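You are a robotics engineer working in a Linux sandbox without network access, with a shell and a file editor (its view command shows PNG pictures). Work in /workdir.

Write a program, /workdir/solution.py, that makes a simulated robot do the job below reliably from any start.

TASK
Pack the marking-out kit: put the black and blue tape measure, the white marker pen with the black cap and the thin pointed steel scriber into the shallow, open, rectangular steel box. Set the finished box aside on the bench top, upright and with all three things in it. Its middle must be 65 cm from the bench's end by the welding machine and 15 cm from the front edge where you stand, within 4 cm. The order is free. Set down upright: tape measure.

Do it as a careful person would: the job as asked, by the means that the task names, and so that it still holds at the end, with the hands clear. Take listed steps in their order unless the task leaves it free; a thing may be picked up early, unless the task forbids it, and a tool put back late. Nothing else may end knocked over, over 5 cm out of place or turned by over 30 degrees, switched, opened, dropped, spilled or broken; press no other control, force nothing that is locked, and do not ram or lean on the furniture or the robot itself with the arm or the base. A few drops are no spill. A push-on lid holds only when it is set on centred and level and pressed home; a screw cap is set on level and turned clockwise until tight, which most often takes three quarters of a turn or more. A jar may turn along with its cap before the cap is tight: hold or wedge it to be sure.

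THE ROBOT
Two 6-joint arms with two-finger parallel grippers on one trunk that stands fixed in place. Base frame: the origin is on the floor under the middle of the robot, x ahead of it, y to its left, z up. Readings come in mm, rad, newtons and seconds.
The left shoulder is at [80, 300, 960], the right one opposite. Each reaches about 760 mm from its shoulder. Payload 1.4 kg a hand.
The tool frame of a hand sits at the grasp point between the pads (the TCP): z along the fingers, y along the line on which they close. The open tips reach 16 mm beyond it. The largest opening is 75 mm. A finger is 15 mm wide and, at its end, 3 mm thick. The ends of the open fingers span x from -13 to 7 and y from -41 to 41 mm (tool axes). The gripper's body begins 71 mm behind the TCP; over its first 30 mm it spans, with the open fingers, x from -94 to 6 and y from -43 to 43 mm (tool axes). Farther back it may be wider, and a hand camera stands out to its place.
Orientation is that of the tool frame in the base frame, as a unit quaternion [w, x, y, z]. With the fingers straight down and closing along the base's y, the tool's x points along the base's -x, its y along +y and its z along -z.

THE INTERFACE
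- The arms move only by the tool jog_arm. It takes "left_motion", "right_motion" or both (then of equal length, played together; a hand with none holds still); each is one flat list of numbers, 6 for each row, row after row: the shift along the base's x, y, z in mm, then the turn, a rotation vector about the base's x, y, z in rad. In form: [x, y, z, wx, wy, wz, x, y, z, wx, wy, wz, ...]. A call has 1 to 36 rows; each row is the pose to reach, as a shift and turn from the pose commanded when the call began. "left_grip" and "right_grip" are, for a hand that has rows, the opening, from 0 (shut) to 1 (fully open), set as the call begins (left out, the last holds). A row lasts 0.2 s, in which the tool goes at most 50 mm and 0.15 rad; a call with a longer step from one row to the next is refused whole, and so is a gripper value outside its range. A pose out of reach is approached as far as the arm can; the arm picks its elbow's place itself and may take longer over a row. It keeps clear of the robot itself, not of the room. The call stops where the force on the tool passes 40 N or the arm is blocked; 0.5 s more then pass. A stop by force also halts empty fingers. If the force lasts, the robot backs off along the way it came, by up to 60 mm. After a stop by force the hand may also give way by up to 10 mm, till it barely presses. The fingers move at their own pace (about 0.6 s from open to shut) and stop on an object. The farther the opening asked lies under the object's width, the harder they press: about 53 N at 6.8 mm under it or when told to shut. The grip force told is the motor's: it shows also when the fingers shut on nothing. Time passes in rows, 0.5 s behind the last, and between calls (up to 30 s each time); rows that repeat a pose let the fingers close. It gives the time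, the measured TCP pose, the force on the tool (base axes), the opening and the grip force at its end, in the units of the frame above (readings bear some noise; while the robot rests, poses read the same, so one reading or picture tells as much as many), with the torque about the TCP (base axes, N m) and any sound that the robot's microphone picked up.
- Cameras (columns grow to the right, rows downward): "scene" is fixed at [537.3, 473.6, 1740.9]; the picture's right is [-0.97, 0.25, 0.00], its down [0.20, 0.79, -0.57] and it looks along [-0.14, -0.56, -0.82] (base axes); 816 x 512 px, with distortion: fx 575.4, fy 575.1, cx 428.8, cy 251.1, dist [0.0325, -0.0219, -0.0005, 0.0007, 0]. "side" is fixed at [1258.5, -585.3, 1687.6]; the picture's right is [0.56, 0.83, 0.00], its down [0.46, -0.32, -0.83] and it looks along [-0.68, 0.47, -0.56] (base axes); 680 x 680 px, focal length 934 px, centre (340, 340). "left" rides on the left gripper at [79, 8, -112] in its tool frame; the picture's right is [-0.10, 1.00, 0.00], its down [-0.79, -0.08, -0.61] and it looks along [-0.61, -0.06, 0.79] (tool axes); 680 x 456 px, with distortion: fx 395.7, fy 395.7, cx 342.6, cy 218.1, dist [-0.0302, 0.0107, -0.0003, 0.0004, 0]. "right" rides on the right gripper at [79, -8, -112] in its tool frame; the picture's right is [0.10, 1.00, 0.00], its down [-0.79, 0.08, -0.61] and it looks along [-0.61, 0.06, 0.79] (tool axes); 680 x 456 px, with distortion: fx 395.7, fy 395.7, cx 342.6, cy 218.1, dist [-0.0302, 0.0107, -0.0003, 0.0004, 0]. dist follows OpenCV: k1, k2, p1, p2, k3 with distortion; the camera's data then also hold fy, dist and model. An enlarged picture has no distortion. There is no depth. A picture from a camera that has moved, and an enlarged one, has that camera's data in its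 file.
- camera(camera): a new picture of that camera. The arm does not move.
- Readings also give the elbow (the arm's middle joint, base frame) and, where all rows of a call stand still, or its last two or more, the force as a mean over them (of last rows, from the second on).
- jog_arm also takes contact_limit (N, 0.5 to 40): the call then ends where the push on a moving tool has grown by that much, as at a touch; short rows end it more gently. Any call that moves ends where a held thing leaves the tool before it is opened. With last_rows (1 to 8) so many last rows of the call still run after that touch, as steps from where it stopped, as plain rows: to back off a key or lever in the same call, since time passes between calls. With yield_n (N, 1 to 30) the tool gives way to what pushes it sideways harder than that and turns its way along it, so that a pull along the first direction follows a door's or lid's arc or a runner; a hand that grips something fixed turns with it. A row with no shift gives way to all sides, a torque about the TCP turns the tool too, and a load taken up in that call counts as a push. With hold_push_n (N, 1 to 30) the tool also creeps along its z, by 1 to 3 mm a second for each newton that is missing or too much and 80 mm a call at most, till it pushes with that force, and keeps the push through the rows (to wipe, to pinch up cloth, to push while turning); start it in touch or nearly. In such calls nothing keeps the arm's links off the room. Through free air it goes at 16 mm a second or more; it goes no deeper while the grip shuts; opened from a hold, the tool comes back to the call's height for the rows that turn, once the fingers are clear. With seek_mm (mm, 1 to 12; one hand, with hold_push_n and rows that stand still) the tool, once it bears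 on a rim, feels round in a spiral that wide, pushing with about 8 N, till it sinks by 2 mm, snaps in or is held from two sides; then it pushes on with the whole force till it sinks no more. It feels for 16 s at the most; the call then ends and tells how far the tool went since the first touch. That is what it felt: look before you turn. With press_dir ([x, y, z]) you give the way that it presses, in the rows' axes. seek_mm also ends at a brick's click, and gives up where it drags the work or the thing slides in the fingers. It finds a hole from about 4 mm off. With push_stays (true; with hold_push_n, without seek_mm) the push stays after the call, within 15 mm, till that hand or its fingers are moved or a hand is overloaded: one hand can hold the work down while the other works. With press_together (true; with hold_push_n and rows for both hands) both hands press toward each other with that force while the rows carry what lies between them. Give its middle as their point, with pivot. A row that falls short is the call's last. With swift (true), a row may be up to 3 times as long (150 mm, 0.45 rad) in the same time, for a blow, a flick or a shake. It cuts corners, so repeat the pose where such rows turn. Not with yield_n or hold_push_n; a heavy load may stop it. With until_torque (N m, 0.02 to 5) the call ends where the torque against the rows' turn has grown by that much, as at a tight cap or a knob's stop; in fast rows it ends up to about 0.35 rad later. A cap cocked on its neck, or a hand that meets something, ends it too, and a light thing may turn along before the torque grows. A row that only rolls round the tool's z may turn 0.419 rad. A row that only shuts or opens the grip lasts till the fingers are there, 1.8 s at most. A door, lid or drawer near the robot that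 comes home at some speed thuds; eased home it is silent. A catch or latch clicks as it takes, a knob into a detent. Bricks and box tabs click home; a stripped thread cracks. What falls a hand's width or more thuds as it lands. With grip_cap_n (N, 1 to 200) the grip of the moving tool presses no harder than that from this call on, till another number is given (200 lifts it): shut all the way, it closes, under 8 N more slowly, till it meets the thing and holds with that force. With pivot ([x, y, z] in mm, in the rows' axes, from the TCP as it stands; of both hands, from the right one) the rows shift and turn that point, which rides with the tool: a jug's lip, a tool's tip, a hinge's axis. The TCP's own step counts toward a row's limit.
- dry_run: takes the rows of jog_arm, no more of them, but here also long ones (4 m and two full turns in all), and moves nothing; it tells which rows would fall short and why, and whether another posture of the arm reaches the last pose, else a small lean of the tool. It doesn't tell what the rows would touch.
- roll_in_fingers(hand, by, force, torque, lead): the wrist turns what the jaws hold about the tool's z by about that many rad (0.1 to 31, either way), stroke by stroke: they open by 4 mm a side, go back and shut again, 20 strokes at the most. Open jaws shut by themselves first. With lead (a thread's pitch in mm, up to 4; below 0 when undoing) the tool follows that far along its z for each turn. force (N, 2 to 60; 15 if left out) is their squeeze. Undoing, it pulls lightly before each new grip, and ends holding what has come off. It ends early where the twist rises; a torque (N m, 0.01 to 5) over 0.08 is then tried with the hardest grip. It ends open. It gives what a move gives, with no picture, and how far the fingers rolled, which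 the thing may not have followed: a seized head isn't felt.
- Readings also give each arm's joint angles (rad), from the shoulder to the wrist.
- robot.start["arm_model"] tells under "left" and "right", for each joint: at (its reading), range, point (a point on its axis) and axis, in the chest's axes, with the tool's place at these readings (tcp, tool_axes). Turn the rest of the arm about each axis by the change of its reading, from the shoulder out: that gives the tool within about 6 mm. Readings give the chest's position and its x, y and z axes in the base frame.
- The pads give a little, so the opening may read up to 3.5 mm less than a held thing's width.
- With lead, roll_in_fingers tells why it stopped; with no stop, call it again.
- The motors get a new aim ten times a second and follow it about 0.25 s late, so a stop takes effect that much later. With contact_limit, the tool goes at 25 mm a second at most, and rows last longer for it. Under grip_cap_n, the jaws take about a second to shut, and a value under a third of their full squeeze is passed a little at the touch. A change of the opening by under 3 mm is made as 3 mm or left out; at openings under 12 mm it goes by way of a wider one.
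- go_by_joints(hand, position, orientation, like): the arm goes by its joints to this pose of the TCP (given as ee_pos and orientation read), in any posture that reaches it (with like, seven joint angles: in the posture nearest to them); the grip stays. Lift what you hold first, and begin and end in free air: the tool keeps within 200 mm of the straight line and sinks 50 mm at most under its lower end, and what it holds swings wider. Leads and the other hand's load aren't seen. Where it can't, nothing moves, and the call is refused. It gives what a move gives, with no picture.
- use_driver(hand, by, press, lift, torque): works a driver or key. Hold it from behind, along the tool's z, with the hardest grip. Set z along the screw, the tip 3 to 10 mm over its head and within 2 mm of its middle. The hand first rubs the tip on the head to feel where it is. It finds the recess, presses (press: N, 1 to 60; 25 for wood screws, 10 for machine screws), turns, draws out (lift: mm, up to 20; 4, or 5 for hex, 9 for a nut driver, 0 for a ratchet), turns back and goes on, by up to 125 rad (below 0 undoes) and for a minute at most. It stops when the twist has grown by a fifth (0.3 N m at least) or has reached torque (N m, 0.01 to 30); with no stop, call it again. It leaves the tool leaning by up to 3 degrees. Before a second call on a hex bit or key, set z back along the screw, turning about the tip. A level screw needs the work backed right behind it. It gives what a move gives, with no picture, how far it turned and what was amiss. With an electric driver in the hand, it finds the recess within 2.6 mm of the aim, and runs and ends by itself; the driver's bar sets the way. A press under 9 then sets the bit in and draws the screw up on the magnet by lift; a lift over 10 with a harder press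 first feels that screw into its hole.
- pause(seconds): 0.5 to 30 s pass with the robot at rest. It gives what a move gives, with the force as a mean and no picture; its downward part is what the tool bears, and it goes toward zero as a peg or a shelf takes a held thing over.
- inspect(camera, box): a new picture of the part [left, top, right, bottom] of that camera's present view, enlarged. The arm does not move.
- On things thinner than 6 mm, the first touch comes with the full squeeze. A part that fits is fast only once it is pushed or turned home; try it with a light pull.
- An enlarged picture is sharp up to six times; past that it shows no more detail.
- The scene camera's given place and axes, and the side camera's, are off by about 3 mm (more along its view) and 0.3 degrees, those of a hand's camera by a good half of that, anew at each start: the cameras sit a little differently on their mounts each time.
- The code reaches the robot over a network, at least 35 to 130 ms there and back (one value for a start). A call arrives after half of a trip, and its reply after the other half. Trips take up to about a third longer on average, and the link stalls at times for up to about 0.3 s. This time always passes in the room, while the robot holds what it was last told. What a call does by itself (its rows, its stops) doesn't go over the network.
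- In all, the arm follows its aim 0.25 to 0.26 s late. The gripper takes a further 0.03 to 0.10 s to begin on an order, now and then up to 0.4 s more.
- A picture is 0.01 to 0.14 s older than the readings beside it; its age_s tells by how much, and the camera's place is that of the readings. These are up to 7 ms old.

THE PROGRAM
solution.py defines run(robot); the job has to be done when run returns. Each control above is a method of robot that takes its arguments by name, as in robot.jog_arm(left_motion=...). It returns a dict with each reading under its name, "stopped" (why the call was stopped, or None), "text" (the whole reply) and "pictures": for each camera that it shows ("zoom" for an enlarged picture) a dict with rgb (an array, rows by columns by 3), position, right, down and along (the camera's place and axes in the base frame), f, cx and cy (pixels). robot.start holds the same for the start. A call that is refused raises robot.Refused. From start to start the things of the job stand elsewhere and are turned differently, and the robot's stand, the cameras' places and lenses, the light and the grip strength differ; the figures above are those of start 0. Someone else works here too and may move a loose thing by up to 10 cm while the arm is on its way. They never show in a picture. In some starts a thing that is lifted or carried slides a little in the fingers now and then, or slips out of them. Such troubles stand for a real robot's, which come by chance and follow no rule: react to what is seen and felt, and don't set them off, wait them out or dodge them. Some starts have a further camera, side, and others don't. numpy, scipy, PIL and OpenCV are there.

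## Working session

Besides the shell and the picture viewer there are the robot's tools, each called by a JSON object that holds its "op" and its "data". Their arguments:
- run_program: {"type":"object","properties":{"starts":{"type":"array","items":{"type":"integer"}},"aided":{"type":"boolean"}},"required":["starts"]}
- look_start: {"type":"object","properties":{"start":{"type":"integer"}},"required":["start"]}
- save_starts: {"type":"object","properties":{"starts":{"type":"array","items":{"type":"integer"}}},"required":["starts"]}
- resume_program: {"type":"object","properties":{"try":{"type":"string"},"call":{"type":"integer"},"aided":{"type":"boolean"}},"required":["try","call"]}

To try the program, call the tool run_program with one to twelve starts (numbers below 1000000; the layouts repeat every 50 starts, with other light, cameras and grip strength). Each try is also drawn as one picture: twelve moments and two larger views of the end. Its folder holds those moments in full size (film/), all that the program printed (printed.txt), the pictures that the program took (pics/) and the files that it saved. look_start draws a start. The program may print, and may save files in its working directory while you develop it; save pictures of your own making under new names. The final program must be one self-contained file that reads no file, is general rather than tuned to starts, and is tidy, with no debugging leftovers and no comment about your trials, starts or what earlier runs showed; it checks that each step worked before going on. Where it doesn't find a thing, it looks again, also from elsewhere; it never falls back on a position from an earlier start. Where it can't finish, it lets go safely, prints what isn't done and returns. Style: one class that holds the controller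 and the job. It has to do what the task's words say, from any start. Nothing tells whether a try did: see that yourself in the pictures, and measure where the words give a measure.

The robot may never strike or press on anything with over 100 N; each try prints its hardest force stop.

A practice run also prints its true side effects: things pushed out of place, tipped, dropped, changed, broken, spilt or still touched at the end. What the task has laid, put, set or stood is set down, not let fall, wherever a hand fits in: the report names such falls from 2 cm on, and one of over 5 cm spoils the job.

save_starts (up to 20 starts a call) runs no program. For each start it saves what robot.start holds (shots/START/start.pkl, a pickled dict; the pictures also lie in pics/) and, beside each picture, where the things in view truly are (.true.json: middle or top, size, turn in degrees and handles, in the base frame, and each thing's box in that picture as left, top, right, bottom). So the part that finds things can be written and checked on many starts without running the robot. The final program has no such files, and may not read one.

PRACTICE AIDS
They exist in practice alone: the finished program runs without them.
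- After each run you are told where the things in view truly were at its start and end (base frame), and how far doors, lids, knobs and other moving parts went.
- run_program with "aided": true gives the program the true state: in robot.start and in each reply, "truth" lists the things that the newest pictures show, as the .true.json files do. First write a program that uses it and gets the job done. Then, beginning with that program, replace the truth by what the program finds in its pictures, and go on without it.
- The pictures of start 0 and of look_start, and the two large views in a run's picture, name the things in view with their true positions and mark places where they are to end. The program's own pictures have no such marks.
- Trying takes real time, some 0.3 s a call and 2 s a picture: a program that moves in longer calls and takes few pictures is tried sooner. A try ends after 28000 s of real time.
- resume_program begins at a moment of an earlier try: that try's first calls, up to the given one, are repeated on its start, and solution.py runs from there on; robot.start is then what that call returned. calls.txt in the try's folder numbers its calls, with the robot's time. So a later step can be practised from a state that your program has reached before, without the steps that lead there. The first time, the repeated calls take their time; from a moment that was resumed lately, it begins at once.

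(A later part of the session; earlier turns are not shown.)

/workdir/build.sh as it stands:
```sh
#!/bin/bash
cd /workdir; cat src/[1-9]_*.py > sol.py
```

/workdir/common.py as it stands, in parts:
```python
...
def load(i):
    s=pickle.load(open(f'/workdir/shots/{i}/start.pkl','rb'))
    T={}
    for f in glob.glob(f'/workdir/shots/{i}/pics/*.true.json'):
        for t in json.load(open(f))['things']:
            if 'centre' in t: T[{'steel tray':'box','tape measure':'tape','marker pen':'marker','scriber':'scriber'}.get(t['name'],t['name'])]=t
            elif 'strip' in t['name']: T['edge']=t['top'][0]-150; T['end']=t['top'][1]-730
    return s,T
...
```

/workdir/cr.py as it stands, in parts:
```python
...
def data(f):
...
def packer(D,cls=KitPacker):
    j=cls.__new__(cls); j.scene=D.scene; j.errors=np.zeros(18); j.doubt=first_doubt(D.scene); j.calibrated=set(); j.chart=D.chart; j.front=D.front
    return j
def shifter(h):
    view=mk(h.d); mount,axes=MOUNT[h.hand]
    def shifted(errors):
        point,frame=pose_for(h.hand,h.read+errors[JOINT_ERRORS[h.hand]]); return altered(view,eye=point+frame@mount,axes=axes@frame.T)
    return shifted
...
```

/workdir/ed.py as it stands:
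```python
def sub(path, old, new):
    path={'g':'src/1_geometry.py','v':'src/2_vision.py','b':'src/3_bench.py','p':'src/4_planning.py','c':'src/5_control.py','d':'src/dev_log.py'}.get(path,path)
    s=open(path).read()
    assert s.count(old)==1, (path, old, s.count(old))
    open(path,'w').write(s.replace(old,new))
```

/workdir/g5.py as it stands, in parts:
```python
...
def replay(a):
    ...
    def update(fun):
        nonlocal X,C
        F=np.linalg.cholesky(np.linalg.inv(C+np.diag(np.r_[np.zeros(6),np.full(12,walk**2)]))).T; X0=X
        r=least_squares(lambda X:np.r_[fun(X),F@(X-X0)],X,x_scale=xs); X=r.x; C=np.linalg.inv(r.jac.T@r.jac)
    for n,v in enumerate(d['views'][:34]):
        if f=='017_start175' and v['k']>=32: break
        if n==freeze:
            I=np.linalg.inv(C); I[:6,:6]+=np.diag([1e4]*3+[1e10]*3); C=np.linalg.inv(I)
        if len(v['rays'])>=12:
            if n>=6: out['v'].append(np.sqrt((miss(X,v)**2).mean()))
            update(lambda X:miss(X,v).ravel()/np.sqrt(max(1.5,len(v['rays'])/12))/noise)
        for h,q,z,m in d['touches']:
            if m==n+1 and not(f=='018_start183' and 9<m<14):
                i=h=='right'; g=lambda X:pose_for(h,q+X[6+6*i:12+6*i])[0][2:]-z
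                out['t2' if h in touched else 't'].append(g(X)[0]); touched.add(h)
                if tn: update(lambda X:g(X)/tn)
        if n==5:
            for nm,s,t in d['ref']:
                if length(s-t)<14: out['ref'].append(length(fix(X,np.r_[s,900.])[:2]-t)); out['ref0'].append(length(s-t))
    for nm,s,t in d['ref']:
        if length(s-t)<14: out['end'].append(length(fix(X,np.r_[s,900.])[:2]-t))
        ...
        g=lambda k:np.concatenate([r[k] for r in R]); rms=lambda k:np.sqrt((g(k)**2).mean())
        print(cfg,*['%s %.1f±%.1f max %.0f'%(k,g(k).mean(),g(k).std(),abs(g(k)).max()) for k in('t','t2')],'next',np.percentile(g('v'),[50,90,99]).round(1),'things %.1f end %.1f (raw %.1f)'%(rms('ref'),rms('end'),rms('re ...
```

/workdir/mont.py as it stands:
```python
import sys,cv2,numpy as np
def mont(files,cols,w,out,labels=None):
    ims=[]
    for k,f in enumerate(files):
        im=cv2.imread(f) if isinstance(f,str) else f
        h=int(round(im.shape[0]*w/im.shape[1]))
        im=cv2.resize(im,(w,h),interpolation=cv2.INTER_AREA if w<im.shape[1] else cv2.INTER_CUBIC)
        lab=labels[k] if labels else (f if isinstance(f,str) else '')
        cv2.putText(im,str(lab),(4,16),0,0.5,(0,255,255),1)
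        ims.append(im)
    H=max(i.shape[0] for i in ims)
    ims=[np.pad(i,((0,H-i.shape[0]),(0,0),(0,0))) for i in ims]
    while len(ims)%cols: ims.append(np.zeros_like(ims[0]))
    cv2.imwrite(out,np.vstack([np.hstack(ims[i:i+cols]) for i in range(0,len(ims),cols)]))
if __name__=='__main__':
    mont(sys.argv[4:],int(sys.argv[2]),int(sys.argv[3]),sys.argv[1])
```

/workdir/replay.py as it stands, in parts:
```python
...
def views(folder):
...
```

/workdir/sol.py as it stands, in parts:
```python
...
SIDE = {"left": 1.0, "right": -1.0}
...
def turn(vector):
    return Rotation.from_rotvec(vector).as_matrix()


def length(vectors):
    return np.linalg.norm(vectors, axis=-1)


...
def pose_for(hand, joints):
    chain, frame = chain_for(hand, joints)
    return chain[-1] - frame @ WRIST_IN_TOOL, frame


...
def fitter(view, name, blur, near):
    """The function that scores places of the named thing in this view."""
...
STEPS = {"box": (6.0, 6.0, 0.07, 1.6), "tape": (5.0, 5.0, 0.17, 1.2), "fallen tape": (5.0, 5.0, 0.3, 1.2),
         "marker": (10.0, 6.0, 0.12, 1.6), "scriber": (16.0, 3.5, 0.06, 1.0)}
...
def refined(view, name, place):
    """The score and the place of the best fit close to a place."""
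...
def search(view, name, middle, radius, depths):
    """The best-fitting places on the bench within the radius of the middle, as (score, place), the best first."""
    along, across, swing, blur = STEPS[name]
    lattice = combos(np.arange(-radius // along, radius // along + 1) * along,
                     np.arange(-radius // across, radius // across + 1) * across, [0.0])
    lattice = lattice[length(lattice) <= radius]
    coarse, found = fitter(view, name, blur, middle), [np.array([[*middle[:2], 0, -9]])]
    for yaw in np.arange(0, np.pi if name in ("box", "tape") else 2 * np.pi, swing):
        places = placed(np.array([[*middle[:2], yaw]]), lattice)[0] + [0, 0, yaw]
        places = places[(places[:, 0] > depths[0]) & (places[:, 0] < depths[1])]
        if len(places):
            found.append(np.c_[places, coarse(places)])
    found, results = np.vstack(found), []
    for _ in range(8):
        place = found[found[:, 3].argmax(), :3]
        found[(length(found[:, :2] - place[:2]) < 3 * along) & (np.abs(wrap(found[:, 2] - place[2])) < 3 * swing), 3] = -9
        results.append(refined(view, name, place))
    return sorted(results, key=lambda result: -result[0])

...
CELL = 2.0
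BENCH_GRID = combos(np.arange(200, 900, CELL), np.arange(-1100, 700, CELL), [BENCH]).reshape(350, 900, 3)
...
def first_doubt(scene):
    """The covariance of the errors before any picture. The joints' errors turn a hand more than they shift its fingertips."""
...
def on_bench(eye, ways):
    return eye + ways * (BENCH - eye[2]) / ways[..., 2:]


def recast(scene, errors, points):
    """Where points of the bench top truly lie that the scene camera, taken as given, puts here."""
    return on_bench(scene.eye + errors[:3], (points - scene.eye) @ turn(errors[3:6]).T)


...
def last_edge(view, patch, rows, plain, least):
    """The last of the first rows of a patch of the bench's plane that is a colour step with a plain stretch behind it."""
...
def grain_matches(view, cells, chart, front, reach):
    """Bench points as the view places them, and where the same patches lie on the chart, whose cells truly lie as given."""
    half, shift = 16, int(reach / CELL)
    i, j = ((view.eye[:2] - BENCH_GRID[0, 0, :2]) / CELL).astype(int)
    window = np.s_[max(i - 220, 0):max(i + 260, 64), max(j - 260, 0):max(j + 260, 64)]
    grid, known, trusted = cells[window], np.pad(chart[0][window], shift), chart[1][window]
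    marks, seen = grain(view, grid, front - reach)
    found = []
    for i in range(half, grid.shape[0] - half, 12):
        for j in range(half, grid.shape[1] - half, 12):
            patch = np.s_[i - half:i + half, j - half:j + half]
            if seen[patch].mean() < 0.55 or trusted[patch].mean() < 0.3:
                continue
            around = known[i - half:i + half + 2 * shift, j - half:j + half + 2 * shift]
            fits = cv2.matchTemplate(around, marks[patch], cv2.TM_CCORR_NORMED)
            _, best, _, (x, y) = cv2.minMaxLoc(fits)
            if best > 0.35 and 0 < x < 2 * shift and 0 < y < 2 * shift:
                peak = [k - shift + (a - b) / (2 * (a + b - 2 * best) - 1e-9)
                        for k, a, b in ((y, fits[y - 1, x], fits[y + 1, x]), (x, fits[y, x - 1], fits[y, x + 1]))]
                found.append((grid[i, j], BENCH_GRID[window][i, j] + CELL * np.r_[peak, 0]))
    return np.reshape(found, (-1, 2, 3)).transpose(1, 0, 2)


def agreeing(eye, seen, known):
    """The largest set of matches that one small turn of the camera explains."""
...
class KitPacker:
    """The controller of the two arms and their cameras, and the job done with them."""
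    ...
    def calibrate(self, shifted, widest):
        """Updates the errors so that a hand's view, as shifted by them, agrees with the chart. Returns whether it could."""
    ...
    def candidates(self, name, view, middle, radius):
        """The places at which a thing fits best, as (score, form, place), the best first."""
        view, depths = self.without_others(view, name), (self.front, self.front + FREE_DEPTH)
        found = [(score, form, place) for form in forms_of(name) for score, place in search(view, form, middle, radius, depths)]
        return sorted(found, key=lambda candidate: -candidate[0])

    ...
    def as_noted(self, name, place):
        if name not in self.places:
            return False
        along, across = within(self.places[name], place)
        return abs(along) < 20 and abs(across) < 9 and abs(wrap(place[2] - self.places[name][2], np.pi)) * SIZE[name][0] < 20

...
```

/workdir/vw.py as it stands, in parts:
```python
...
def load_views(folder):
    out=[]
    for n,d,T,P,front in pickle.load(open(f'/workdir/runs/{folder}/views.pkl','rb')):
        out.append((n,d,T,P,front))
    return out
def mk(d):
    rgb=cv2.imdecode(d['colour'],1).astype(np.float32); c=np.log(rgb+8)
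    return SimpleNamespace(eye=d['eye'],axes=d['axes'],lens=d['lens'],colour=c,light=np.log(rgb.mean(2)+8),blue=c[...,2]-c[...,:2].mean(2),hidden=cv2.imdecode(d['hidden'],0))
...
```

View /workdir/v/a.png

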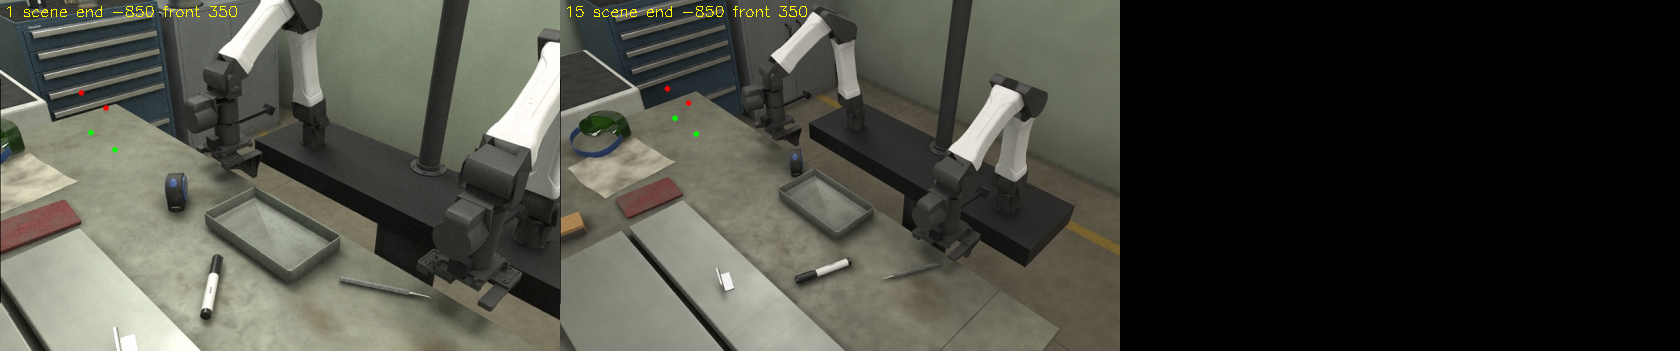

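```bash
cd /workdir; grep -l "g18.pkl\|g17.pkl" *.py; cat g6.py | head -50; cat g1.py | head -50
```

```text
g5.py
g6.py
from sol import *
import pickle,sys
np.set_printoptions(linewidth=200,suppress=True)
D=pickle.load(open('g18.pkl','rb'))
d=D[sys.argv[1]]; sc=SimpleNamespace(eye=d['eye'])
print([(n,(s-t).round(1)) for n,s,t in d['ref']])
for v in d['views'][:int(sys.argv[2])]:
    if len(v['rays'])<12: print(v['k'],v['hand'],'-'); continue
    def miss(x):
        p,fr=pose_for(v['hand'],v['read']); fr2=turn(x[3:])@fr
        return (on_bench(p+fr@v['mount']+x[:3],v['rays']@v['A']@fr2.T)-v['known'])[:,:2].ravel()
    r=least_squares(miss,np.zeros(6),x_scale=[3]*3+[.01]*3); C=np.linalg.inv(r.jac.T@r.jac)*np.mean(r.fun**2)
    p,fr=pose_for(v['hand'],v['read']); tip=(p+fr@v['mount']+r.x[:3]-turn(r.x[3:])@fr@v['mount'])-p
    print(v['k'],v['hand'][0],len(v['rays']),'rms %.1f'%np.sqrt(np.mean(r.fun**2)),'q',v['read'].round(2),'cam',r.x[:3].round(0),'rot',np.degrees(r.x[3:]).round(1),'tip',tip.round(0),'sd',np.sqrt(np.diag(C))[:3].round(1),v['age'])
from vw import *
import glob,os,re,json
from multiprocessing import Pool
cv2.setNumThreads(1)
def one(f):
    L=open(f'runs/{f}/log.txt').read(); V=load_views(f); front=V[6][4]
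    v=mk(V[0][1]); P=V[1][3]
    if 'box' in P: v=behind_blocks(v,[block_of('box',P['box'])],10)
    marks,seen=grain(v,BENCH_GRID,front)
    for k in range(1,5):
        c,t=grain(mk(V[k][1]),BENCH_GRID,front); marks,seen=np.where(t>0,c,marks),np.maximum(seen,t)
    out=[]; touches=[]; off={}; q=None; sc=np.zeros(6); ref=[]
    for l in L.split('\n'):
        m=re.search(r'calibrate (\w+) -> (\w+) (\[.*?\])( scene (\[.*\]))?',l)
        if m:
            off[m[1]]=np.radians(eval(m[3])); cal=m[2]=='True'
            if m[5]: sc=np.array(eval(m[5]))*np.r_[1,1,1,[np.pi/180]*3]
        m=re.search(r'^\s*reach_for (\w+) (scriber|marker) .*-> (\[.*\])',l)
        if m: h,q=m[1],np.array(eval(m[3]))
        m=re.search(r'touch \[(.*?)\]',l)
        if m and q is not None:
            t=np.array(eval(m[1])); p,fr=pose_for(h,q); touches.append((h,joints_for(h,p+t,fr)-off[h],p[2],len(out))); q=None
        m=re.search(r'hand_view (\w+) .*view (\d+) call (\d+)',l)
        if m and len(out)<45:
            hand,k,c=m[1],int(m[2]),int(m[3]); J=json.load(open(sorted(glob.glob(f'runs/{f}/pics/*_{hand}.json'))[1+sum(o['hand']==hand for o in out)])); w=mk(V[k][1])
            eye,axes=np.array(J['position']),np.array([J[x] for x in('right','down','along')])
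            u,_,vt=np.linalg.svd(axes); axes=u@vt
            s=SIDE[hand]
            A=np.array([[-.1*s,1,0],[-.79,-.08*s,-.61],[-.61,-.06*s,.79]]); u,_,vt=np.linalg.svd(A); A=u@vt
            mount=np.array([79,8*s,-112.]); fr=axes.T@A; read=joints_for(hand,eye-fr@mount,fr)
            rays=known=np.zeros((0,3))
            if cal:
                se,kn=grain_matches(behind_blocks(w,[block_of(n,p) for n,p in V[k][3].items()],6),recast(v,sc,BENCH_GRID),(marks,seen),front,10)
                g=length(se-recast(v,sc,kn))<5; rays,known=(se[g]-w.eye)@w.axes.T,kn[g]
            out.append(dict(hand=hand,k=k,read=read,A=A,mount=mount,rays=rays,known=known,off=off[hand],cal=cal,sc=sc,age=J['age_s']))
    # things as the uncorrected scene camera places them, against the truth
    for n,d,T,P,_ in V[11:22]:
        if n=='scene_view':
            w=mk(d); w.eye=v.eye; w.axes=None
    j=KitPacker.__new__(KitPacker); j.front=front
    n,d,T,P,_=V[0]; j.places={}
    for name in ('box','tape','marker'):
        s,p=refined(fitter(mk(d),name,STEPS[name][3]/2,T[name]),name,T[name][:3]); s,p=refined(fitter(mk(d),name,STEPS[name][3]/2,T[name]),name,p)
        if s>0.75: ref.append((name,p[:2],T[name][:2]))
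    return f,dict(views=out,touches=touches,eye=v.eye,axes=v.axes,ref=ref)
if __name__=='__main__':
    F=sorted(os.path.basename(os.path.dirname(p)) for pat in sys.argv[2:] for p in glob.glob(f'runs/{pat}/views.pkl'))
    with Pool(2) as p: pickle.dump(dict(p.map(one,F)),open(sys.argv[1],'wb'))
```

```bash
cd /workdir; python3 - <<'E'
s=open('g1.py').read()
s=s.replace("refined(fitter(mk(d),name,STEPS[name][3]/2,T[name]),name,T[name][:3])","refined(mk(d),name,T[name][:3])").replace("refined(fitter(mk(d),name,STEPS[name][3]/2,T[name]),name,p)","refined(mk(d),name,p)")
s=s.replace("            if cal:\n","""            edge=None
            if 8<k<14 and all(x[0]=='hand_view' for x in V[8:k+1]):
                first=int((front + 10 - BENCH_GRID[0, 0, 0]) / CELL); e=last_edge(w, BENCH_GRID[first:first + 100, :420].transpose(1, 0, 2), 280, 200, 50)
                if e is not None: edge=(e-w.eye)@w.axes.T
            if True:
""")
s=s.replace("""front,10)
                g=length(se-recast(v,sc,kn))<5; rays,known=(se[g]-w.eye)@w.axes.T,kn[g]""","""front,10 if cal else 56)
                if len(se)>=12:
                    g=agreeing(w.eye,se,recast(v,sc,kn))
                    if g.sum()>=12 and g.mean()>.5: rays,known=(se[g]-w.eye)@w.axes.T,kn[g]""")
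s=s.replace("cal=cal,sc=sc","cal=cal,edge=edge,sc=sc").replace("ref=ref)","ref=ref,end=V[0][2]['goal'][1]-650)")
s=s.replace("""            A=np.array([[-.1*s,1,0],[-.79,-.08*s,-.61],[-.61,-.06*s,.79]]); u,_,vt=np.linalg.svd(A); A=u@vt
""","""            A=np.array([[-.1*s,1,0],[-.788,-.078*s,-.612],[-.609,-.059*s,.791]]); u,_,vt=np.linalg.svd(A); A=u@vt
""")
open('g1.py','w').write(s)
E
time python3 g1.py g21.pkl '018*' '019*' '02[01]*' 2>&1 | tail -3
```

```text
real	1m5.299s
user	2m0.596s
sys	0m4.627s
```

```bash
cd /workdir; cat > g7.py <<'E'
from sol import *
import pickle,sys
from multiprocessing import Pool
D=pickle.load(open('g21.pkl','rb'))
NOM=np.array([(-.4,.7,1.1,1.0,0,0),(.4,.7,1.1,1.0,0,0)])
BASE=dict(tip=4,sd=.04,per=2.,least=36,walk=.002,nt=0.01,nr=0.0001,along=6)
def replay(a):
    f,c=a; c=SimpleNamespace(**{**BASE,**c}); d=D[f]; X=np.zeros(18); out=dict(t=[],v=[],v1=[],ref=[],end=[],bench=[],benchn=[],rms=[])
    def fix(X,k): return on_bench(d['eye']+X[:3],(k-d['eye'])@turn(X[3:6]).T)
    def cast(X,v,rays):
        i=v['hand']=='right'; p,fr=pose_for(v['hand'],v['read']+X[6+6*i:12+6*i]); n=X[18:] if len(X)>18 else np.zeros(6)
        return on_bench(p+fr@v['mount']+n[:3],rays@v['A']@fr.T@turn(n[3:]).T)
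    def miss(X,v): return (cast(X,v,v['rays'])-fix(X,v['known']))[:,:2]
    def prior(X):
        R=[((pose_for(h,NOM+X[6+6*i:12+6*i])[0]-pose_for(h,NOM)[0])/c.tip).ravel() for i,h in enumerate(SIDE)]
        return np.r_[np.concatenate(R),d['axes']@X[:3]/[3,3,c.along],X[3:6]/.005,X[6:18]/c.sd]
    J=least_squares(prior,X).jac; C=np.linalg.inv(J.T@J); xs=np.r_[[3]*3,[.01]*15,[3]*3,[.01]*3]; seen=set()
    for n,v in enumerate(d['views'][:24]):
        Y=X
        if len(v['rays'])>=12:
            if n>=6: out['v'].append(np.sqrt((miss(X,v)**2).mean()))
            F=np.linalg.cholesky(np.linalg.inv(C+np.diag(np.r_[np.zeros(6),np.full(12,c.walk**2)]))).T; X0=X; w=1/np.sqrt(max(c.least,c.per*len(v['rays'])))
            r=least_squares(lambda Y:np.r_[w*miss(Y,v).ravel(),F@(Y[:18]-X0),Y[18:21]/c.nt,Y[21:]/c.nr],np.r_[X,np.zeros(6)],x_scale=xs)
            Y=r.x; X=Y[:18]; C=np.linalg.inv(r.jac.T@r.jac)[:18,:18]; out['rms'].append(np.sqrt((miss(X,v)**2).mean()))
        if v['edge'] is not None: out['bench'].append(cast(X,v,v['edge'])[1]-d['end']); out['benchn'].append(cast(Y,v,v['edge'])[1]-d['end'])
        for h,q,z,m in d['touches']:
            if m==n+1 and not(f[4:]=='start183' and 9<m<14) and f[9:]!='237':
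                i=h=='right'; out['t'].append(pose_for(h,q+X[6+6*i:12+6*i])[0][2]-z)
        if n==5:
            for nm,s,t in d['ref']:
                if length(s-t)<14: out['ref'].append(length(fix(X,np.r_[s,900.])[:2]-t))
    for nm,s,t in d['ref']:
        if length(s-t)<14: out['end'].append(length(fix(X,np.r_[s,900.])[:2]-t))
    return out
if __name__=='__main__':
    for cfg in eval(sys.argv[1]):
        with Pool(2) as p: R=p.map(replay,[(f,cfg) for f in D])
        g=lambda k:np.concatenate([r[k] for r in R]); rms=lambda k:np.sqrt((g(k)**2).mean())
        print(cfg,'\n    ',*['%s %.1f±%.1f max %.0f'%(k,g(k).mean(),g(k).std(),abs(g(k)).max()) for k in('t','bench','benchn')],'next',np.percentile(g('v'),[50,90,99]).round(1),'fit',np.percentile(g('rms'),[50,99]).round(1),'things %.1f end %.1f'%(rms('ref'),rms('end')),flush=True)
E
export OMP_NUM_THREADS=1 OPENBLAS_NUM_THREADS=1; time python3 g7.py "[{},dict(sd=.06),dict(per=.2,least=6),dict(per=.2,least=6,nt=1.5,nr=.005),dict(per=.05,least=2,nt=1.5,nr=.005),dict(per=.2,least=6,nt=2.5,nr=.008,sd=.06)]"
```

```text
{} 
     t -0.7±2.3 max 5 bench -6.8±10.3 max 42 benchn -6.8±10.3 max 42 next [ 3.5  8.7 16.4] fit [1.8 3.7] things 5.5 end 7.1
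{'sd': 0.06} 
     t -0.6±2.3 max 5 bench -6.1±9.2 max 29 benchn -6.1±9.2 max 29 next [ 3.5  8.6 17.1] fit [1.8 3.7] things 5.6 end 7.1
{'per': 0.2, 'least': 6} 
     t -0.6±2.3 max 6 bench -5.0±8.9 max 24 benchn -5.0±8.9 max 24 next [ 3.7  8.7 16.8] fit [1.5 3.5] things 6.9 end 9.3
{'per': 0.2, 'least': 6, 'nt': 1.5, 'nr': 0.005} 
     t -1.0±2.4 max 7 bench -6.6±11.1 max 48 benchn -5.6±10.5 max 48 next [ 3.6  8.7 16.2] fit [2.2 6.7] things 4.7 end 6.8
{'per': 0.05, 'least': 2, 'nt': 1.5, 'nr': 0.005} 
     t -1.8±2.5 max 8 bench -3.9±10.0 max 35 benchn -2.6±9.4 max 35 next [ 4.   8.9 16.3] fit [2.3 8. ] things 5.1 end 8.0
{'per': 0.2, 'least': 6, 'nt': 2.5, 'nr': 0.008, 'sd': 0.06} 
     t -1.2±2.6 max 7 bench -7.2±12.5 max 52 benchn -5.5±11.1 max 52 next [ 3.7  8.8 16.6] fit [2.6 9.1] things 4.1 end 5.8
real	0m52.501s
user	1m40.344s
sys	0m0.261s
```

```bash
cd /workdir; cat > b1.py <<'E'
from vw import *
import glob,re
from multiprocessing import Pool
cv2.setNumThreads(1)
def one(f):
    V=load_views(f); L=open(f'runs/{f}/log.txt').read().split('\n'); out=[]; k=None; n=0
    for l in L:
        m=re.search(r'_view .*view (\d+) call',l)
        if m: k=int(m[1])
        if 'candidates box' in l:
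            n+=1
            if n%3!=1 and not l.startswith('       c'): continue
            _,d,T,P,front=V[k]; j=KitPacker.__new__(KitPacker); j.places=dict(P); j.front=front
            if 'box' not in P: continue
            F=j.candidates('box',mk(d),P['box'],130); s,_,p=F[0]
            rival=max([o[0] for o in F if length(o[2][:2]-p[:2])>30],default=0)
            out.append((round(s-rival,2),round(s,2),f,k,round(float(length(p[:2]-T['box'][:2]))),j.as_noted('box',p)))
    return out
if __name__=='__main__':
    F=[p.split('/')[1] for p in sorted(glob.glob('runs/02[01]*/views.pkl'))]
    with Pool(2) as p: R=sorted(sum(p.map(one,F),[]))
    print(len(R),np.percentile([r[0] for r in R],[5,25,50]))
    for r in R[:14]: print(r)
E
export OMP_NUM_THREADS=1 OPENBLAS_NUM_THREADS=1; time python3 b1.py
```

```text
131 [0.095 0.16  0.23 ]
(0.0, 0.76, '021_start240', 53, 72, np.False_)
(0.04, 0.76, '021_start229', 62, 18, np.True_)
(0.05, 0.81, '021_start230', 46, 4, np.True_)
(0.06, 0.81, '021_start230', 68, 5, np.True_)
(0.08, 0.77, '020_start224', 67, 10, np.True_)
(0.08, 0.77, '021_start240', 46, 53, np.False_)
(0.09, 0.83, '021_start230', 62, 4, np.True_)
(0.1, 0.84, '020_start224', 61, 8, np.True_)
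(0.1, 0.84, '021_start230', 57, 4, np.False_)
(0.11, 0.82, '020_start217', 52, 3, np.True_)
(0.11, 0.82, '020_start224', 32, 3, np.True_)
(0.12, 0.83, '021_start229', 54, 14, np.True_)
(0.12, 0.83, '021_start232', 11, 3, np.True_)
(0.12, 0.84, '021_start232', 28, 4, np.True_)
real	0m32.108s
user	1m0.051s
sys	0m0.644s
```

```bash
cd /workdir; cp -r src src_bak3; python3 - <<'E'
from ed import sub
sub('b','errors[6:] / 0.04','errors[6:] / 0.06')
sub('c','''        self.errors, self.doubt, self.calibrated = np.zeros(18), first_doubt(self.scene), set()
''','''        self.errors, self.doubt, self.calibrated = np.zeros(18), first_doubt(self.scene), dict.fromkeys(SIDE, 0)
''')
sub('c','''        if self.calibrate(shifted, 24 if hand in self.calibrated else 56):
            self.calibrated.add(hand)
''','''        self.calibrated[hand] += self.calibrated[hand] > 1 and self.calibrate(shifted, 24) or self.calibrate(shifted, 56)
''')
sub('c','''        for reach in (widest, 14, 8):
''','''        for reach, share in ((widest, 0.25), (16, 0.6), (12, 0.75)):
''')
sub('c','''            if len(seen) < 12:
                return False
            rays, good = (seen - view.eye) @ view.axes.T, agreeing(view.eye, seen, recast(self.scene, errors, known))

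            def misses(errors):
                view = shifted(errors)
                return (on_bench(view.eye, rays @ view.axes) - recast(self.scene, errors, known))[:, :2]

            for limit in (6.0, 4.0):
                if good.sum() < 10:
                    return False
                weight = 1 / np.sqrt(max(36.0, 2.0 * good.sum()))
                fit = least_squares(lambda x: np.r_[weight * misses(x)[good].ravel(), firmness @ (x - self.errors)],
                                    errors, x_scale=[3.0] * 3 + [0.01] * 15)
                errors, good = fit.x, length(misses(fit.x)) < limit
        if good.mean() < 0.5:
            return False
''','''            good = agreeing(view.eye, seen, recast(self.scene, errors, known))
            if good.sum() < max(12, share * len(good)):
                return False
            rays, weight = (seen[good] - view.eye) @ view.axes.T, 1 / np.sqrt(max(36.0, 2.0 * good.sum()))

            def surprise(errors):
                view = shifted(errors)
                misses = on_bench(view.eye, rays @ view.axes) - recast(self.scene, errors, known[good])
                return np.r_[weight * misses[:, :2].ravel(), firmness @ (errors - self.errors)]

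            fit = least_squares(surprise, errors, x_scale=[3.0] * 3 + [0.01] * 15)
            errors = fit.x
''')
sub('b','''    for pair in np.random.default_rng(0).integers(len(rays), size=(200, 2)):
''','''    for pair in np.random.default_rng(0).integers(len(rays), size=(200, 2)) if len(rays) else ():
''')
E
./build.sh; cat > c7.py <<'E'
from cr import *
from multiprocessing import Pool
cv2.setNumThreads(1)
def one(f):
    D=data(f); j=packer(D); j.calibrated=dict.fromkeys(SIDE,0); s=''; old=''.join(re.findall(r'calibrate \w+ -> (\w)',open(f'runs/{f}/log.txt').read())); bad=[0,0]; jump=[]
    for h in D.H[:20]:
        j.places=h.P; j.front=h.front; sh=shifter(h); e0=j.errors
        k=packer(D); k.places=h.P; k.front=h.front; k.errors=j.errors; k.doubt=j.doubt; k.chart=tuple(np.roll(c,45*(1 if h.k%2 else -1),1) for c in D.chart)
        if h.k%3==0: bad[0]+=k.calibrate(sh,24); bad[1]+=k.calibrate(sh,56)
        a=j.calibrated[h.hand]>1 and j.calibrate(sh,24); b=a or j.calibrate(sh,56); j.calibrated[h.hand]+=b
        s+='T' if a else 'w' if b else 'F'
        if j.calibrated[h.hand]>2: jump.append(np.degrees(abs(j.errors-e0)[6:].max()))
    return f'{f} {old[:20]} {s} false {bad} jump {max(jump):.1f}'
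if __name__=='__main__':
    F=[p.split('/')[1] for p in sorted(glob.glob('runs/02[01]*/views.pkl'))]
    with Pool(2) as p: print('\n'.join(p.map(one,F)))
E
export OMP_NUM_THREADS=1 OPENBLAS_NUM_THREADS=1; time python3 c7.py
```

```text
020_start216 TTTTFFTTTTTTFTTTTTTF wwwwFFTTTTTTFTTTTTTT false [1, 1] jump 1.3
020_start217 TTTTTTTTFTTFFFTTTTTT wwwwTTTTFTTFFFTTTTTT false [0, 0] jump 1.9
020_start218 TTTTFFTTFTTTFFTTTTTT wwwwFFTTFTTTFTTTTTTT false [0, 0] jump 2.9
020_start219 TTTTTTTTTTTTTTTTTTTT wwwwTTTTTTTTTTTTTTTT false [1, 0] jump 1.8
020_start220 TTTTTTTTFTTTFTTTTTFF wwwwTTTTFTTTFTTTTTFF false [0, 0] jump 1.1
020_start221 TTTTTTTTTTTTTTFTTTTT wwwwTTTTTTTTTTTTTTTT false [1, 0] jump 2.1
020_start222 TTTTFFTTTTTTTTTTTTTT wwwwFFTTTTTTTTTTTTTT false [0, 0] jump 1.6
020_start223 TTTTFFTTTTTTTTFTTTTT wwwwFFTTTTTTTTFTTTTT false [0, 0] jump 2.1
020_start224 TTTTTTFTTTFFTTTTTTTT wwwwTTTFTTTTTTTTTTTT false [1, 0] jump 2.6
020_start226 TTTTTTTTTTTTFTTTTTTT wwwwTTTTTTTTTTTTTTTT false [1, 0] jump 0.8
020_start227 TTTTTTTTTTTTFFTTTTTT wwwwTTTTTTTTFFTTTTTT false [5, 0] jump 1.7
020_start228 TTTTFFTTTTTTFTTFTTTF wwwwFFTTTTTTFTTTTTTF false [1, 0] jump 3.4
021_start229 TTTFFFTTTTTTTTFTFTTT wwwwTFTTTTTTTTwTTTTT false [0, 0] jump 5.2
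021_start230 TTTFFFTTTTTTTTTTTTTT wwwFFFTTTwTTTTTTTTTT false [3, 0] jump 5.1
021_start231 TTTTFFTTTTTTTTTTTTTT wwwwFFTTTTTTTTTTTTTT false [3, 1] jump 1.3
021_start232 TTTTTTTTTTTFFTTTTTTF wwwwTTTTTTTFFTTTTTTF false [2, 0] jump 1.0
021_start234 TTTTTTTTFTTTTTTTTTTT wwwwTTTTFTTTTTTTTTTT false [1, 1] jump 2.4
021_start235 TTTTTTTTTTTTFTTTTTTT wwwwTTTTTTTFTTTTTTTT false [1, 1] jump 1.0
021_start236 TTTTFFTTFTTTTTTTTTTT wwwwFFTTFTTTTTTTTTTT false [1, 0] jump 1.3
021_start237 TFTTTTTFTFTFTFTFTFTF wwwwTTTFTFTFTFTFTFTF false [0, 0] jump 1.6
021_start238 TTTTTTTTTTTTTTTTTTTT wwwwTTTTTTTTTTTTTTTT false [2, 0] jump 1.7
021_start239 TTTTFFTFFTTTTTTTFTTT wwwwFFTFFTTTTTTTFTTT false [0, 0] jump 1.7
021_start240 TTTTTTTTTTTTTTTTTTTT wwwwTTTTTTTTTTTTTTTT false [1, 0] jump 0.9
021_start241 TTTTTTTTTTTTTTTTTTTT wwwwTTTTTTTTTTTTTTTT false [0, 0] jump 1.5
real	1m15.804s
user	2m20.722s
sys	0m4.381s
```

```bash
cd /workdir; cat > c6.py <<'E'
from cr import *
import inspect
from multiprocessing import Pool
cv2.setNumThreads(1)
src=inspect.getsource(sol.grain_matches).replace("            if best > 0.35 and","            STAT['n']+=1\n            if best > 0.35 and").replace("                found.append(","                STAT['c'].append(best); found.append(").replace("    found = []","    found = []; STAT.update(n=0,c=[])")
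sol.STAT={}; exec(src,sol.__dict__); ag=sol.agreeing
def a2(*a):
    g=ag(*a); sol.STAT['g']=g; return g
sol.agreeing=a2
def st(): S=sol.STAT; return (S['n'],int(S['g'].sum()),round(float(np.mean(np.array(S['c'])[S['g']])),2))
def one(f):
    D=data(f); j=packer(D); j.calibrated=dict.fromkeys(SIDE,0); out=[]
    for h in D.H[:20]:
        j.places=h.P; j.front=h.front; sh=shifter(h); e0=j.errors
        k=packer(D); k.places=h.P; k.front=h.front; k.errors=j.errors; k.doubt=j.doubt; k.chart=tuple(np.roll(c,45*(1 if h.k%2 else -1),1) for c in D.chart)
        if k.calibrate(sh,24): out.append((0,*st(),0,f,h.k))
        b=j.calibrated[h.hand]>1 and j.calibrate(sh,24) or j.calibrate(sh,56); j.calibrated[h.hand]+=b
        if b: out.append((1,*st(),round(np.degrees(abs(j.errors-e0)[6:].max()),1),f,h.k))
    return out
if __name__=='__main__':
    F=[p.split('/')[1] for p in sorted(glob.glob('runs/02[01]*/views.pkl'))]
    with Pool(2) as p: R=sum(p.map(one,F),[])
    pickle.dump(R,open('cal.pkl','wb')); A=np.array([r[:5] for r in R])
    for t in (0,1):
        a=A[A[:,0]==t]; print(t,len(a),'good',np.percentile(a[:,2],[0,5,25,50,95,100]),'share',np.percentile(a[:,2]/a[:,1],[0,1,5,25,50,95,100]).round(2),'corr',np.percentile(a[:,3],[0,1,5,25,50,95,100]).round(2))
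    for r in sorted([r for r in R if r[0]],key=lambda r:r[2]/r[1])[:14]: print(r)
    for r in sorted([r for r in R if not r[0]],key=lambda r:-r[2]/r[1])[:6]: print(r)
    for r in sorted([r for r in R if r[0] and r[6]>10],key=lambda r:-r[4])[:6]: print(r)
E
export OMP_NUM_THREADS=1 OPENBLAS_NUM_THREADS=1; time python3 c6.py
```

```text
0 81 good [12. 13. 17. 22. 38. 44.] share [0.08 0.08 0.09 0.15 0.2  0.34 0.59] corr [0.39 0.39 0.4  0.45 0.56 0.72 0.8 ]
1 427 good [ 13.   21.   42.   66.  121.7 157. ] share [0.19 0.25 0.39 0.6  0.76 0.98 1.  ] corr [0.42 0.46 0.53 0.62 0.67 0.78 0.87]
(1, 136, 26, 0.47, np.float64(1.3), '020_start221', 32)
(1, 96, 20, 0.44, np.float64(0.5), '020_start221', 40)
(1, 134, 30, 0.53, np.float64(0.2), '021_start238', 32)
(1, 128, 30, 0.48, np.float64(0.3), '021_start238', 45)
(1, 78, 19, 0.56, np.float64(0.6), '020_start220', 27)
(1, 95, 24, 0.6, np.float64(0.8), '020_start221', 30)
(1, 49, 13, 0.51, np.float64(0.2), '021_start232', 27)
(1, 100, 27, 0.58, np.float64(2.1), '020_start221', 23)
(1, 155, 43, 0.65, np.float64(0.2), '021_start238', 31)
(1, 62, 18, 0.47, np.float64(1.7), '021_start239', 39)
(1, 66, 20, 0.5, np.float64(0.4), '021_start241', 34)
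(1, 102, 31, 0.44, np.float64(0.5), '020_start217', 44)
(1, 68, 21, 0.54, np.float64(3.4), '021_start229', 40)
(1, 98, 33, 0.62, np.float64(0.9), '021_start236', 35)
(0, 29, 17, 0.7, 0, '020_start216', 32)
(0, 75, 37, 0.64, 0, '020_start216', 24)
(0, 75, 27, 0.66, 0, '020_start216', 34)
(0, 66, 23, 0.7, 0, '020_start227', 32)
(0, 100, 34, 0.63, 0, '020_start216', 7)
(0, 81, 25, 0.61, 0, '021_start232', 24)
(1, 86, 30, 0.61, np.float64(5.2), '021_start229', 38)
(1, 109, 63, 0.71, np.float64(5.1), '021_start230', 39)
(1, 117, 70, 0.64, np.float64(3.4), '020_start228', 39)
(1, 68, 21, 0.54, np.float64(3.4), '021_start229', 40)
(1, 58, 45, 0.61, np.float64(3.2), '021_start229', 23)
(1, 52, 30, 0.6, np.float64(2.9), '020_start218', 35)
real	1m32.930s
user	2m52.564s
sys	0m5.122s
```

```bash
cd /workdir; python3 - <<'E'
from ed import sub
sub('b','errors[6:] / 0.06','errors[6:] / 0.05')
sub('b','''            _, best, _, (x, y) = cv2.minMaxLoc(fits)
            if best > 0.35 and 0 < x < 2 * shift and 0 < y < 2 * shift:
                peak = [k - shift + (a - b) / (2 * (a + b - 2 * best) - 1e-9)
                        for k, a, b in ((y, fits[y - 1, x], fits[y + 1, x]), (x, fits[y, x - 1], fits[y, x + 1]))]
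                found.append((grid[i, j], BENCH_GRID[window][i, j] + CELL * np.r_[peak, 0]))
''','''            _, best, _, (x, y) = cv2.minMaxLoc(fits[1:-1, 1:-1])
            peak = [k + 1 - shift + np.clip((a - b) / (2 * (a + b - 2 * best) - 1e-9), -1, 1)
                    for k, a, b in ((y, fits[y, x + 1], fits[y + 2, x + 1]), (x, fits[y + 1, x], fits[y + 1, x + 2]))]
            found.append((grid[i, j], BENCH_GRID[window][i, j] + CELL * np.r_[peak, 0]))
''')
sub('b','size=(200, 2)','size=(300, 2)')
sub('c','((widest, 0.25), (16, 0.6), (12, 0.75))','((widest, 0.15), (16, 0.3), (16, 0.42))')
E
./build.sh; export OMP_NUM_THREADS=1 OPENBLAS_NUM_THREADS=1; time python3 c7.py
```

```text
020_start216 TTTTFFTTTTTTFTTTTTTF wwwwFFTTTTTTTTTTTTTT false [3, 1] jump 1.1
020_start217 TTTTTTTTFTTFFFTTTTTT wwwwTTTTFTTFFTTTTTTT false [1, 0] jump 1.4
020_start218 TTTTFFTTFTTTFFTTTTTT wwwwFFTTTTTTFTTTTTTT false [1, 0] jump 2.4
020_start219 TTTTTTTTTTTTTTTTTTTT wwwwTTTTTTTTTTTTTTTT false [2, 0] jump 1.5
020_start220 TTTTTTTTFTTTFTTTTTFF wwwwTTTTFTTTTTTTTTFF false [1, 2] jump 1.1
020_start221 TTTTTTTTTTTTTTFTTTTT wwwwTTTTTTTTTTTTTTTT false [2, 1] jump 1.1
020_start222 TTTTFFTTTTTTTTTTTTTT wwwwFFTTTTTTTTTTTTTT false [1, 0] jump 1.4
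020_start223 TTTTFFTTTTTTTTFTTTTT wwwwFFTTTTTTTTFTTTTT false [2, 0] jump 2.1
020_start224 TTTTTTFTTTFFTTTTTTTT wwwwTTTTTTTTTTTTTTTT false [0, 0] jump 2.8
020_start226 TTTTTTTTTTTTFTTTTTTT wwwwTTTTTTTTTTTTTTTT false [0, 0] jump 0.7
020_start227 TTTTTTTTTTTTFFTTTTTT wwwwTTTTTTTTFFTTTTTT false [3, 0] jump 1.1
020_start228 TTTTFFTTTTTTFTTFTTTF wwwwFFTTTTTTFTTTTTTT false [2, 0] jump 3.0
021_start229 TTTFFFTTTTTTTTFTFTTT wwwwTFTTTTTTTTTTTTTT false [0, 0] jump 3.0
021_start230 TTTFFFTTTTTTTTTTTTTT wwwFFFTTTwTTTTTTTTTT false [1, 1] jump 4.6
021_start231 TTTTFFTTTTTTTTTTTTTT wwwwFFTTTTTTTTTTTTTT false [2, 2] jump 0.5
021_start232 TTTTTTTTTTTFFTTTTTTF wwwwTTTTTTTFFTTTTTTF false [3, 2] jump 0.7
021_start234 TTTTTTTTFTTTTTTTTTTT wwwwTTTTTTTTTTTTTTTT false [1, 0] jump 2.1
021_start235 TTTTTTTTTTTTFTTTTTTT wwwwTTTTTTTTTTTTTTTT false [1, 1] jump 0.8
021_start236 TTTTFFTTFTTTTTTTTTTT wwwwFFTTTTTTTwTTTTTT false [4, 1] jump 1.3
021_start237 TFTTTTTFTFTFTFTFTFTF wwwwTTTFTFTFTFTFTFTF false [0, 0] jump 0.9
021_start238 TTTTTTTTTTTTTTTTTTTT wwwwTTTTTTTTFTTTTTTT false [2, 0] jump 1.2
021_start239 TTTTFFTFFTTTTTTTFTTT wwwwFFTFFTTTTTTTFTTT false [0, 0] jump 1.2
021_start240 TTTTTTTTTTTTTTTTTTTT wwwwTTTTTTTTTTTTTTTT false [1, 0] jump 0.8
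021_start241 TTTTTTTTTTTTTTTTTTTT wwwwTTTTTTTTTTTTTTTT false [1, 0] jump 1.4
real	2m0.282s
user	3m41.902s
sys	0m6.010s
```

```bash
cd /workdir; cp src_bak3/3_bench.py src/3_bench.py; python3 - <<'E'
from ed import sub
sub('b','errors[6:] / 0.04','errors[6:] / 0.05')
sub('b','''    """Bench points as the view places them, and where the same patches lie on the chart, whose cells truly lie as given."""
''','''    """Bench points as the view places them, where the same patches lie on the chart, whose cells truly lie as given,
    and how many patches were sought."""
''')
sub('b','''    found = []
    for i in range(half''','''    found, sought = [], 0
    for i in range(half''')
sub('b','''                continue
            around''','''                continue
            sought += 1
            around''')
sub('b','''    return np.reshape(found, (-1, 2, 3)).transpose(1, 0, 2)''','''    return *np.reshape(found, (-1, 2, 3)).transpose(1, 0, 2), sought''')
sub('b','''size=(200, 2)):''','''size=(300, 2)) if len(rays) else ():''')
sub('c','((widest, 0.15), (16, 0.3), (16, 0.42))','((widest, 0.12), (14, 0.25), (14, 0.36))')
sub('c','seen, known = grain_matches','seen, known, sought = grain_matches')
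sub('c','share * len(good)','share * sought')
E
./build.sh; export OMP_NUM_THREADS=1 OPENBLAS_NUM_THREADS=1; time python3 c7.py
```

```text
020_start216 TTTTFFTTTTTTFTTTTTTF wwwwFFTTTTTTFTTTTTTT false [1, 1] jump 1.4
020_start217 TTTTTTTTFTTFFFTTTTTT wwwwTTTTFTTFFFTTFTTT false [0, 0] jump 1.4
020_start218 TTTTFFTTFTTTFFTTTTTT wwwwFFTTFTTTFTTTTTTF false [0, 0] jump 1.8
020_start219 TTTTTTTTTTTTTTTTTTTT wwwwTTTTTTTTTTTTTTTT false [0, 0] jump 1.3
020_start220 TTTTTTTTFTTTFTTTTTFF wwwwTTTTFFTTFTTTTTFF false [0, 0] jump 1.1
020_start221 TTTTTTTTTTTTTTFTTTTT wwwwTTTFTFFTTTFTTTTT false [0, 0] jump 0.9
020_start222 TTTTFFTTTTTTTTTTTTTT wwwwFFTTTTTTTTTTTTTT false [0, 0] jump 0.7
020_start223 TTTTFFTTTTTTTTFTTTTT wwwwFFTTTTTTTTFTTTTT false [0, 0] jump 2.1
020_start224 TTTTTTFTTTFFTTTTTTTT wwwwTTTTTTTTTTTTTTTT false [0, 0] jump 2.2
020_start226 TTTTTTTTTTTTFTTTTTTT wwwwTTTTTTTTTTTTTTTT false [0, 0] jump 0.8
020_start227 TTTTTTTTTTTTFFTTTTTT wwwwTTTTTTTTFFTTTTTT false [0, 0] jump 1.7
020_start228 TTTTFFTTTTTTFTTFTTTF wwwwFFTTTTTTFTTTTTTF false [0, 0] jump 3.2
021_start229 TTTFFFTTTTTTTTFTFTTT wwwwTFTTTTTTTFFTTTTT false [0, 0] jump 2.2
021_start230 TTTFFFTTTTTTTTTTTTTT wwwFFFTTTwTTFTTTTTTT false [0, 0] jump 4.4
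021_start231 TTTTFFTTTTTTTTTTTTTT wwwwFFTTTTTTTTTTTTTT false [0, 0] jump 1.2
021_start232 TTTTTTTTTTTFFTTTTTTF wwwwTTTTTFTFFTTTTTTF false [0, 0] jump 0.8
021_start234 TTTTTTTTFTTTTTTTTTTT wwwwTTTTTTTTTTTTTTTT false [0, 0] jump 2.0
021_start235 TTTTTTTTTTTTFTTTTTTT wwwwTTTTTTTFTTTTTTTT false [0, 0] jump 0.8
021_start236 TTTTFFTTFTTTTTTTTTTT wwwwFFTTFTTTTFTTTTTT false [0, 0] jump 0.8
021_start237 TFTTTTTFTFTFTFTFTFTF wwwwTTTFTFTFTFTFTFTF false [0, 0] jump 1.5
021_start238 TTTTTTTTTTTTTTTTTTTT wwwwTTTTTTTFFTTTTTTF false [0, 0] jump 1.1
021_start239 TTTTFFTFFTTTTTTTFTTT wwwwFFTFFTTTTTTFFTTT false [0, 0] jump 1.0
021_start240 TTTTTTTTTTTTTTTTTTTT wwwwTTTTTTTTTTTTTTTT false [0, 0] jump 0.8
021_start241 TTTTTTTTTTTTTTTTTTTT wwwwTTTTTTTTFTTTTTTT false [0, 0] jump 1.4
real	1m27.380s
user	2m42.248s
sys	0m5.119s
```

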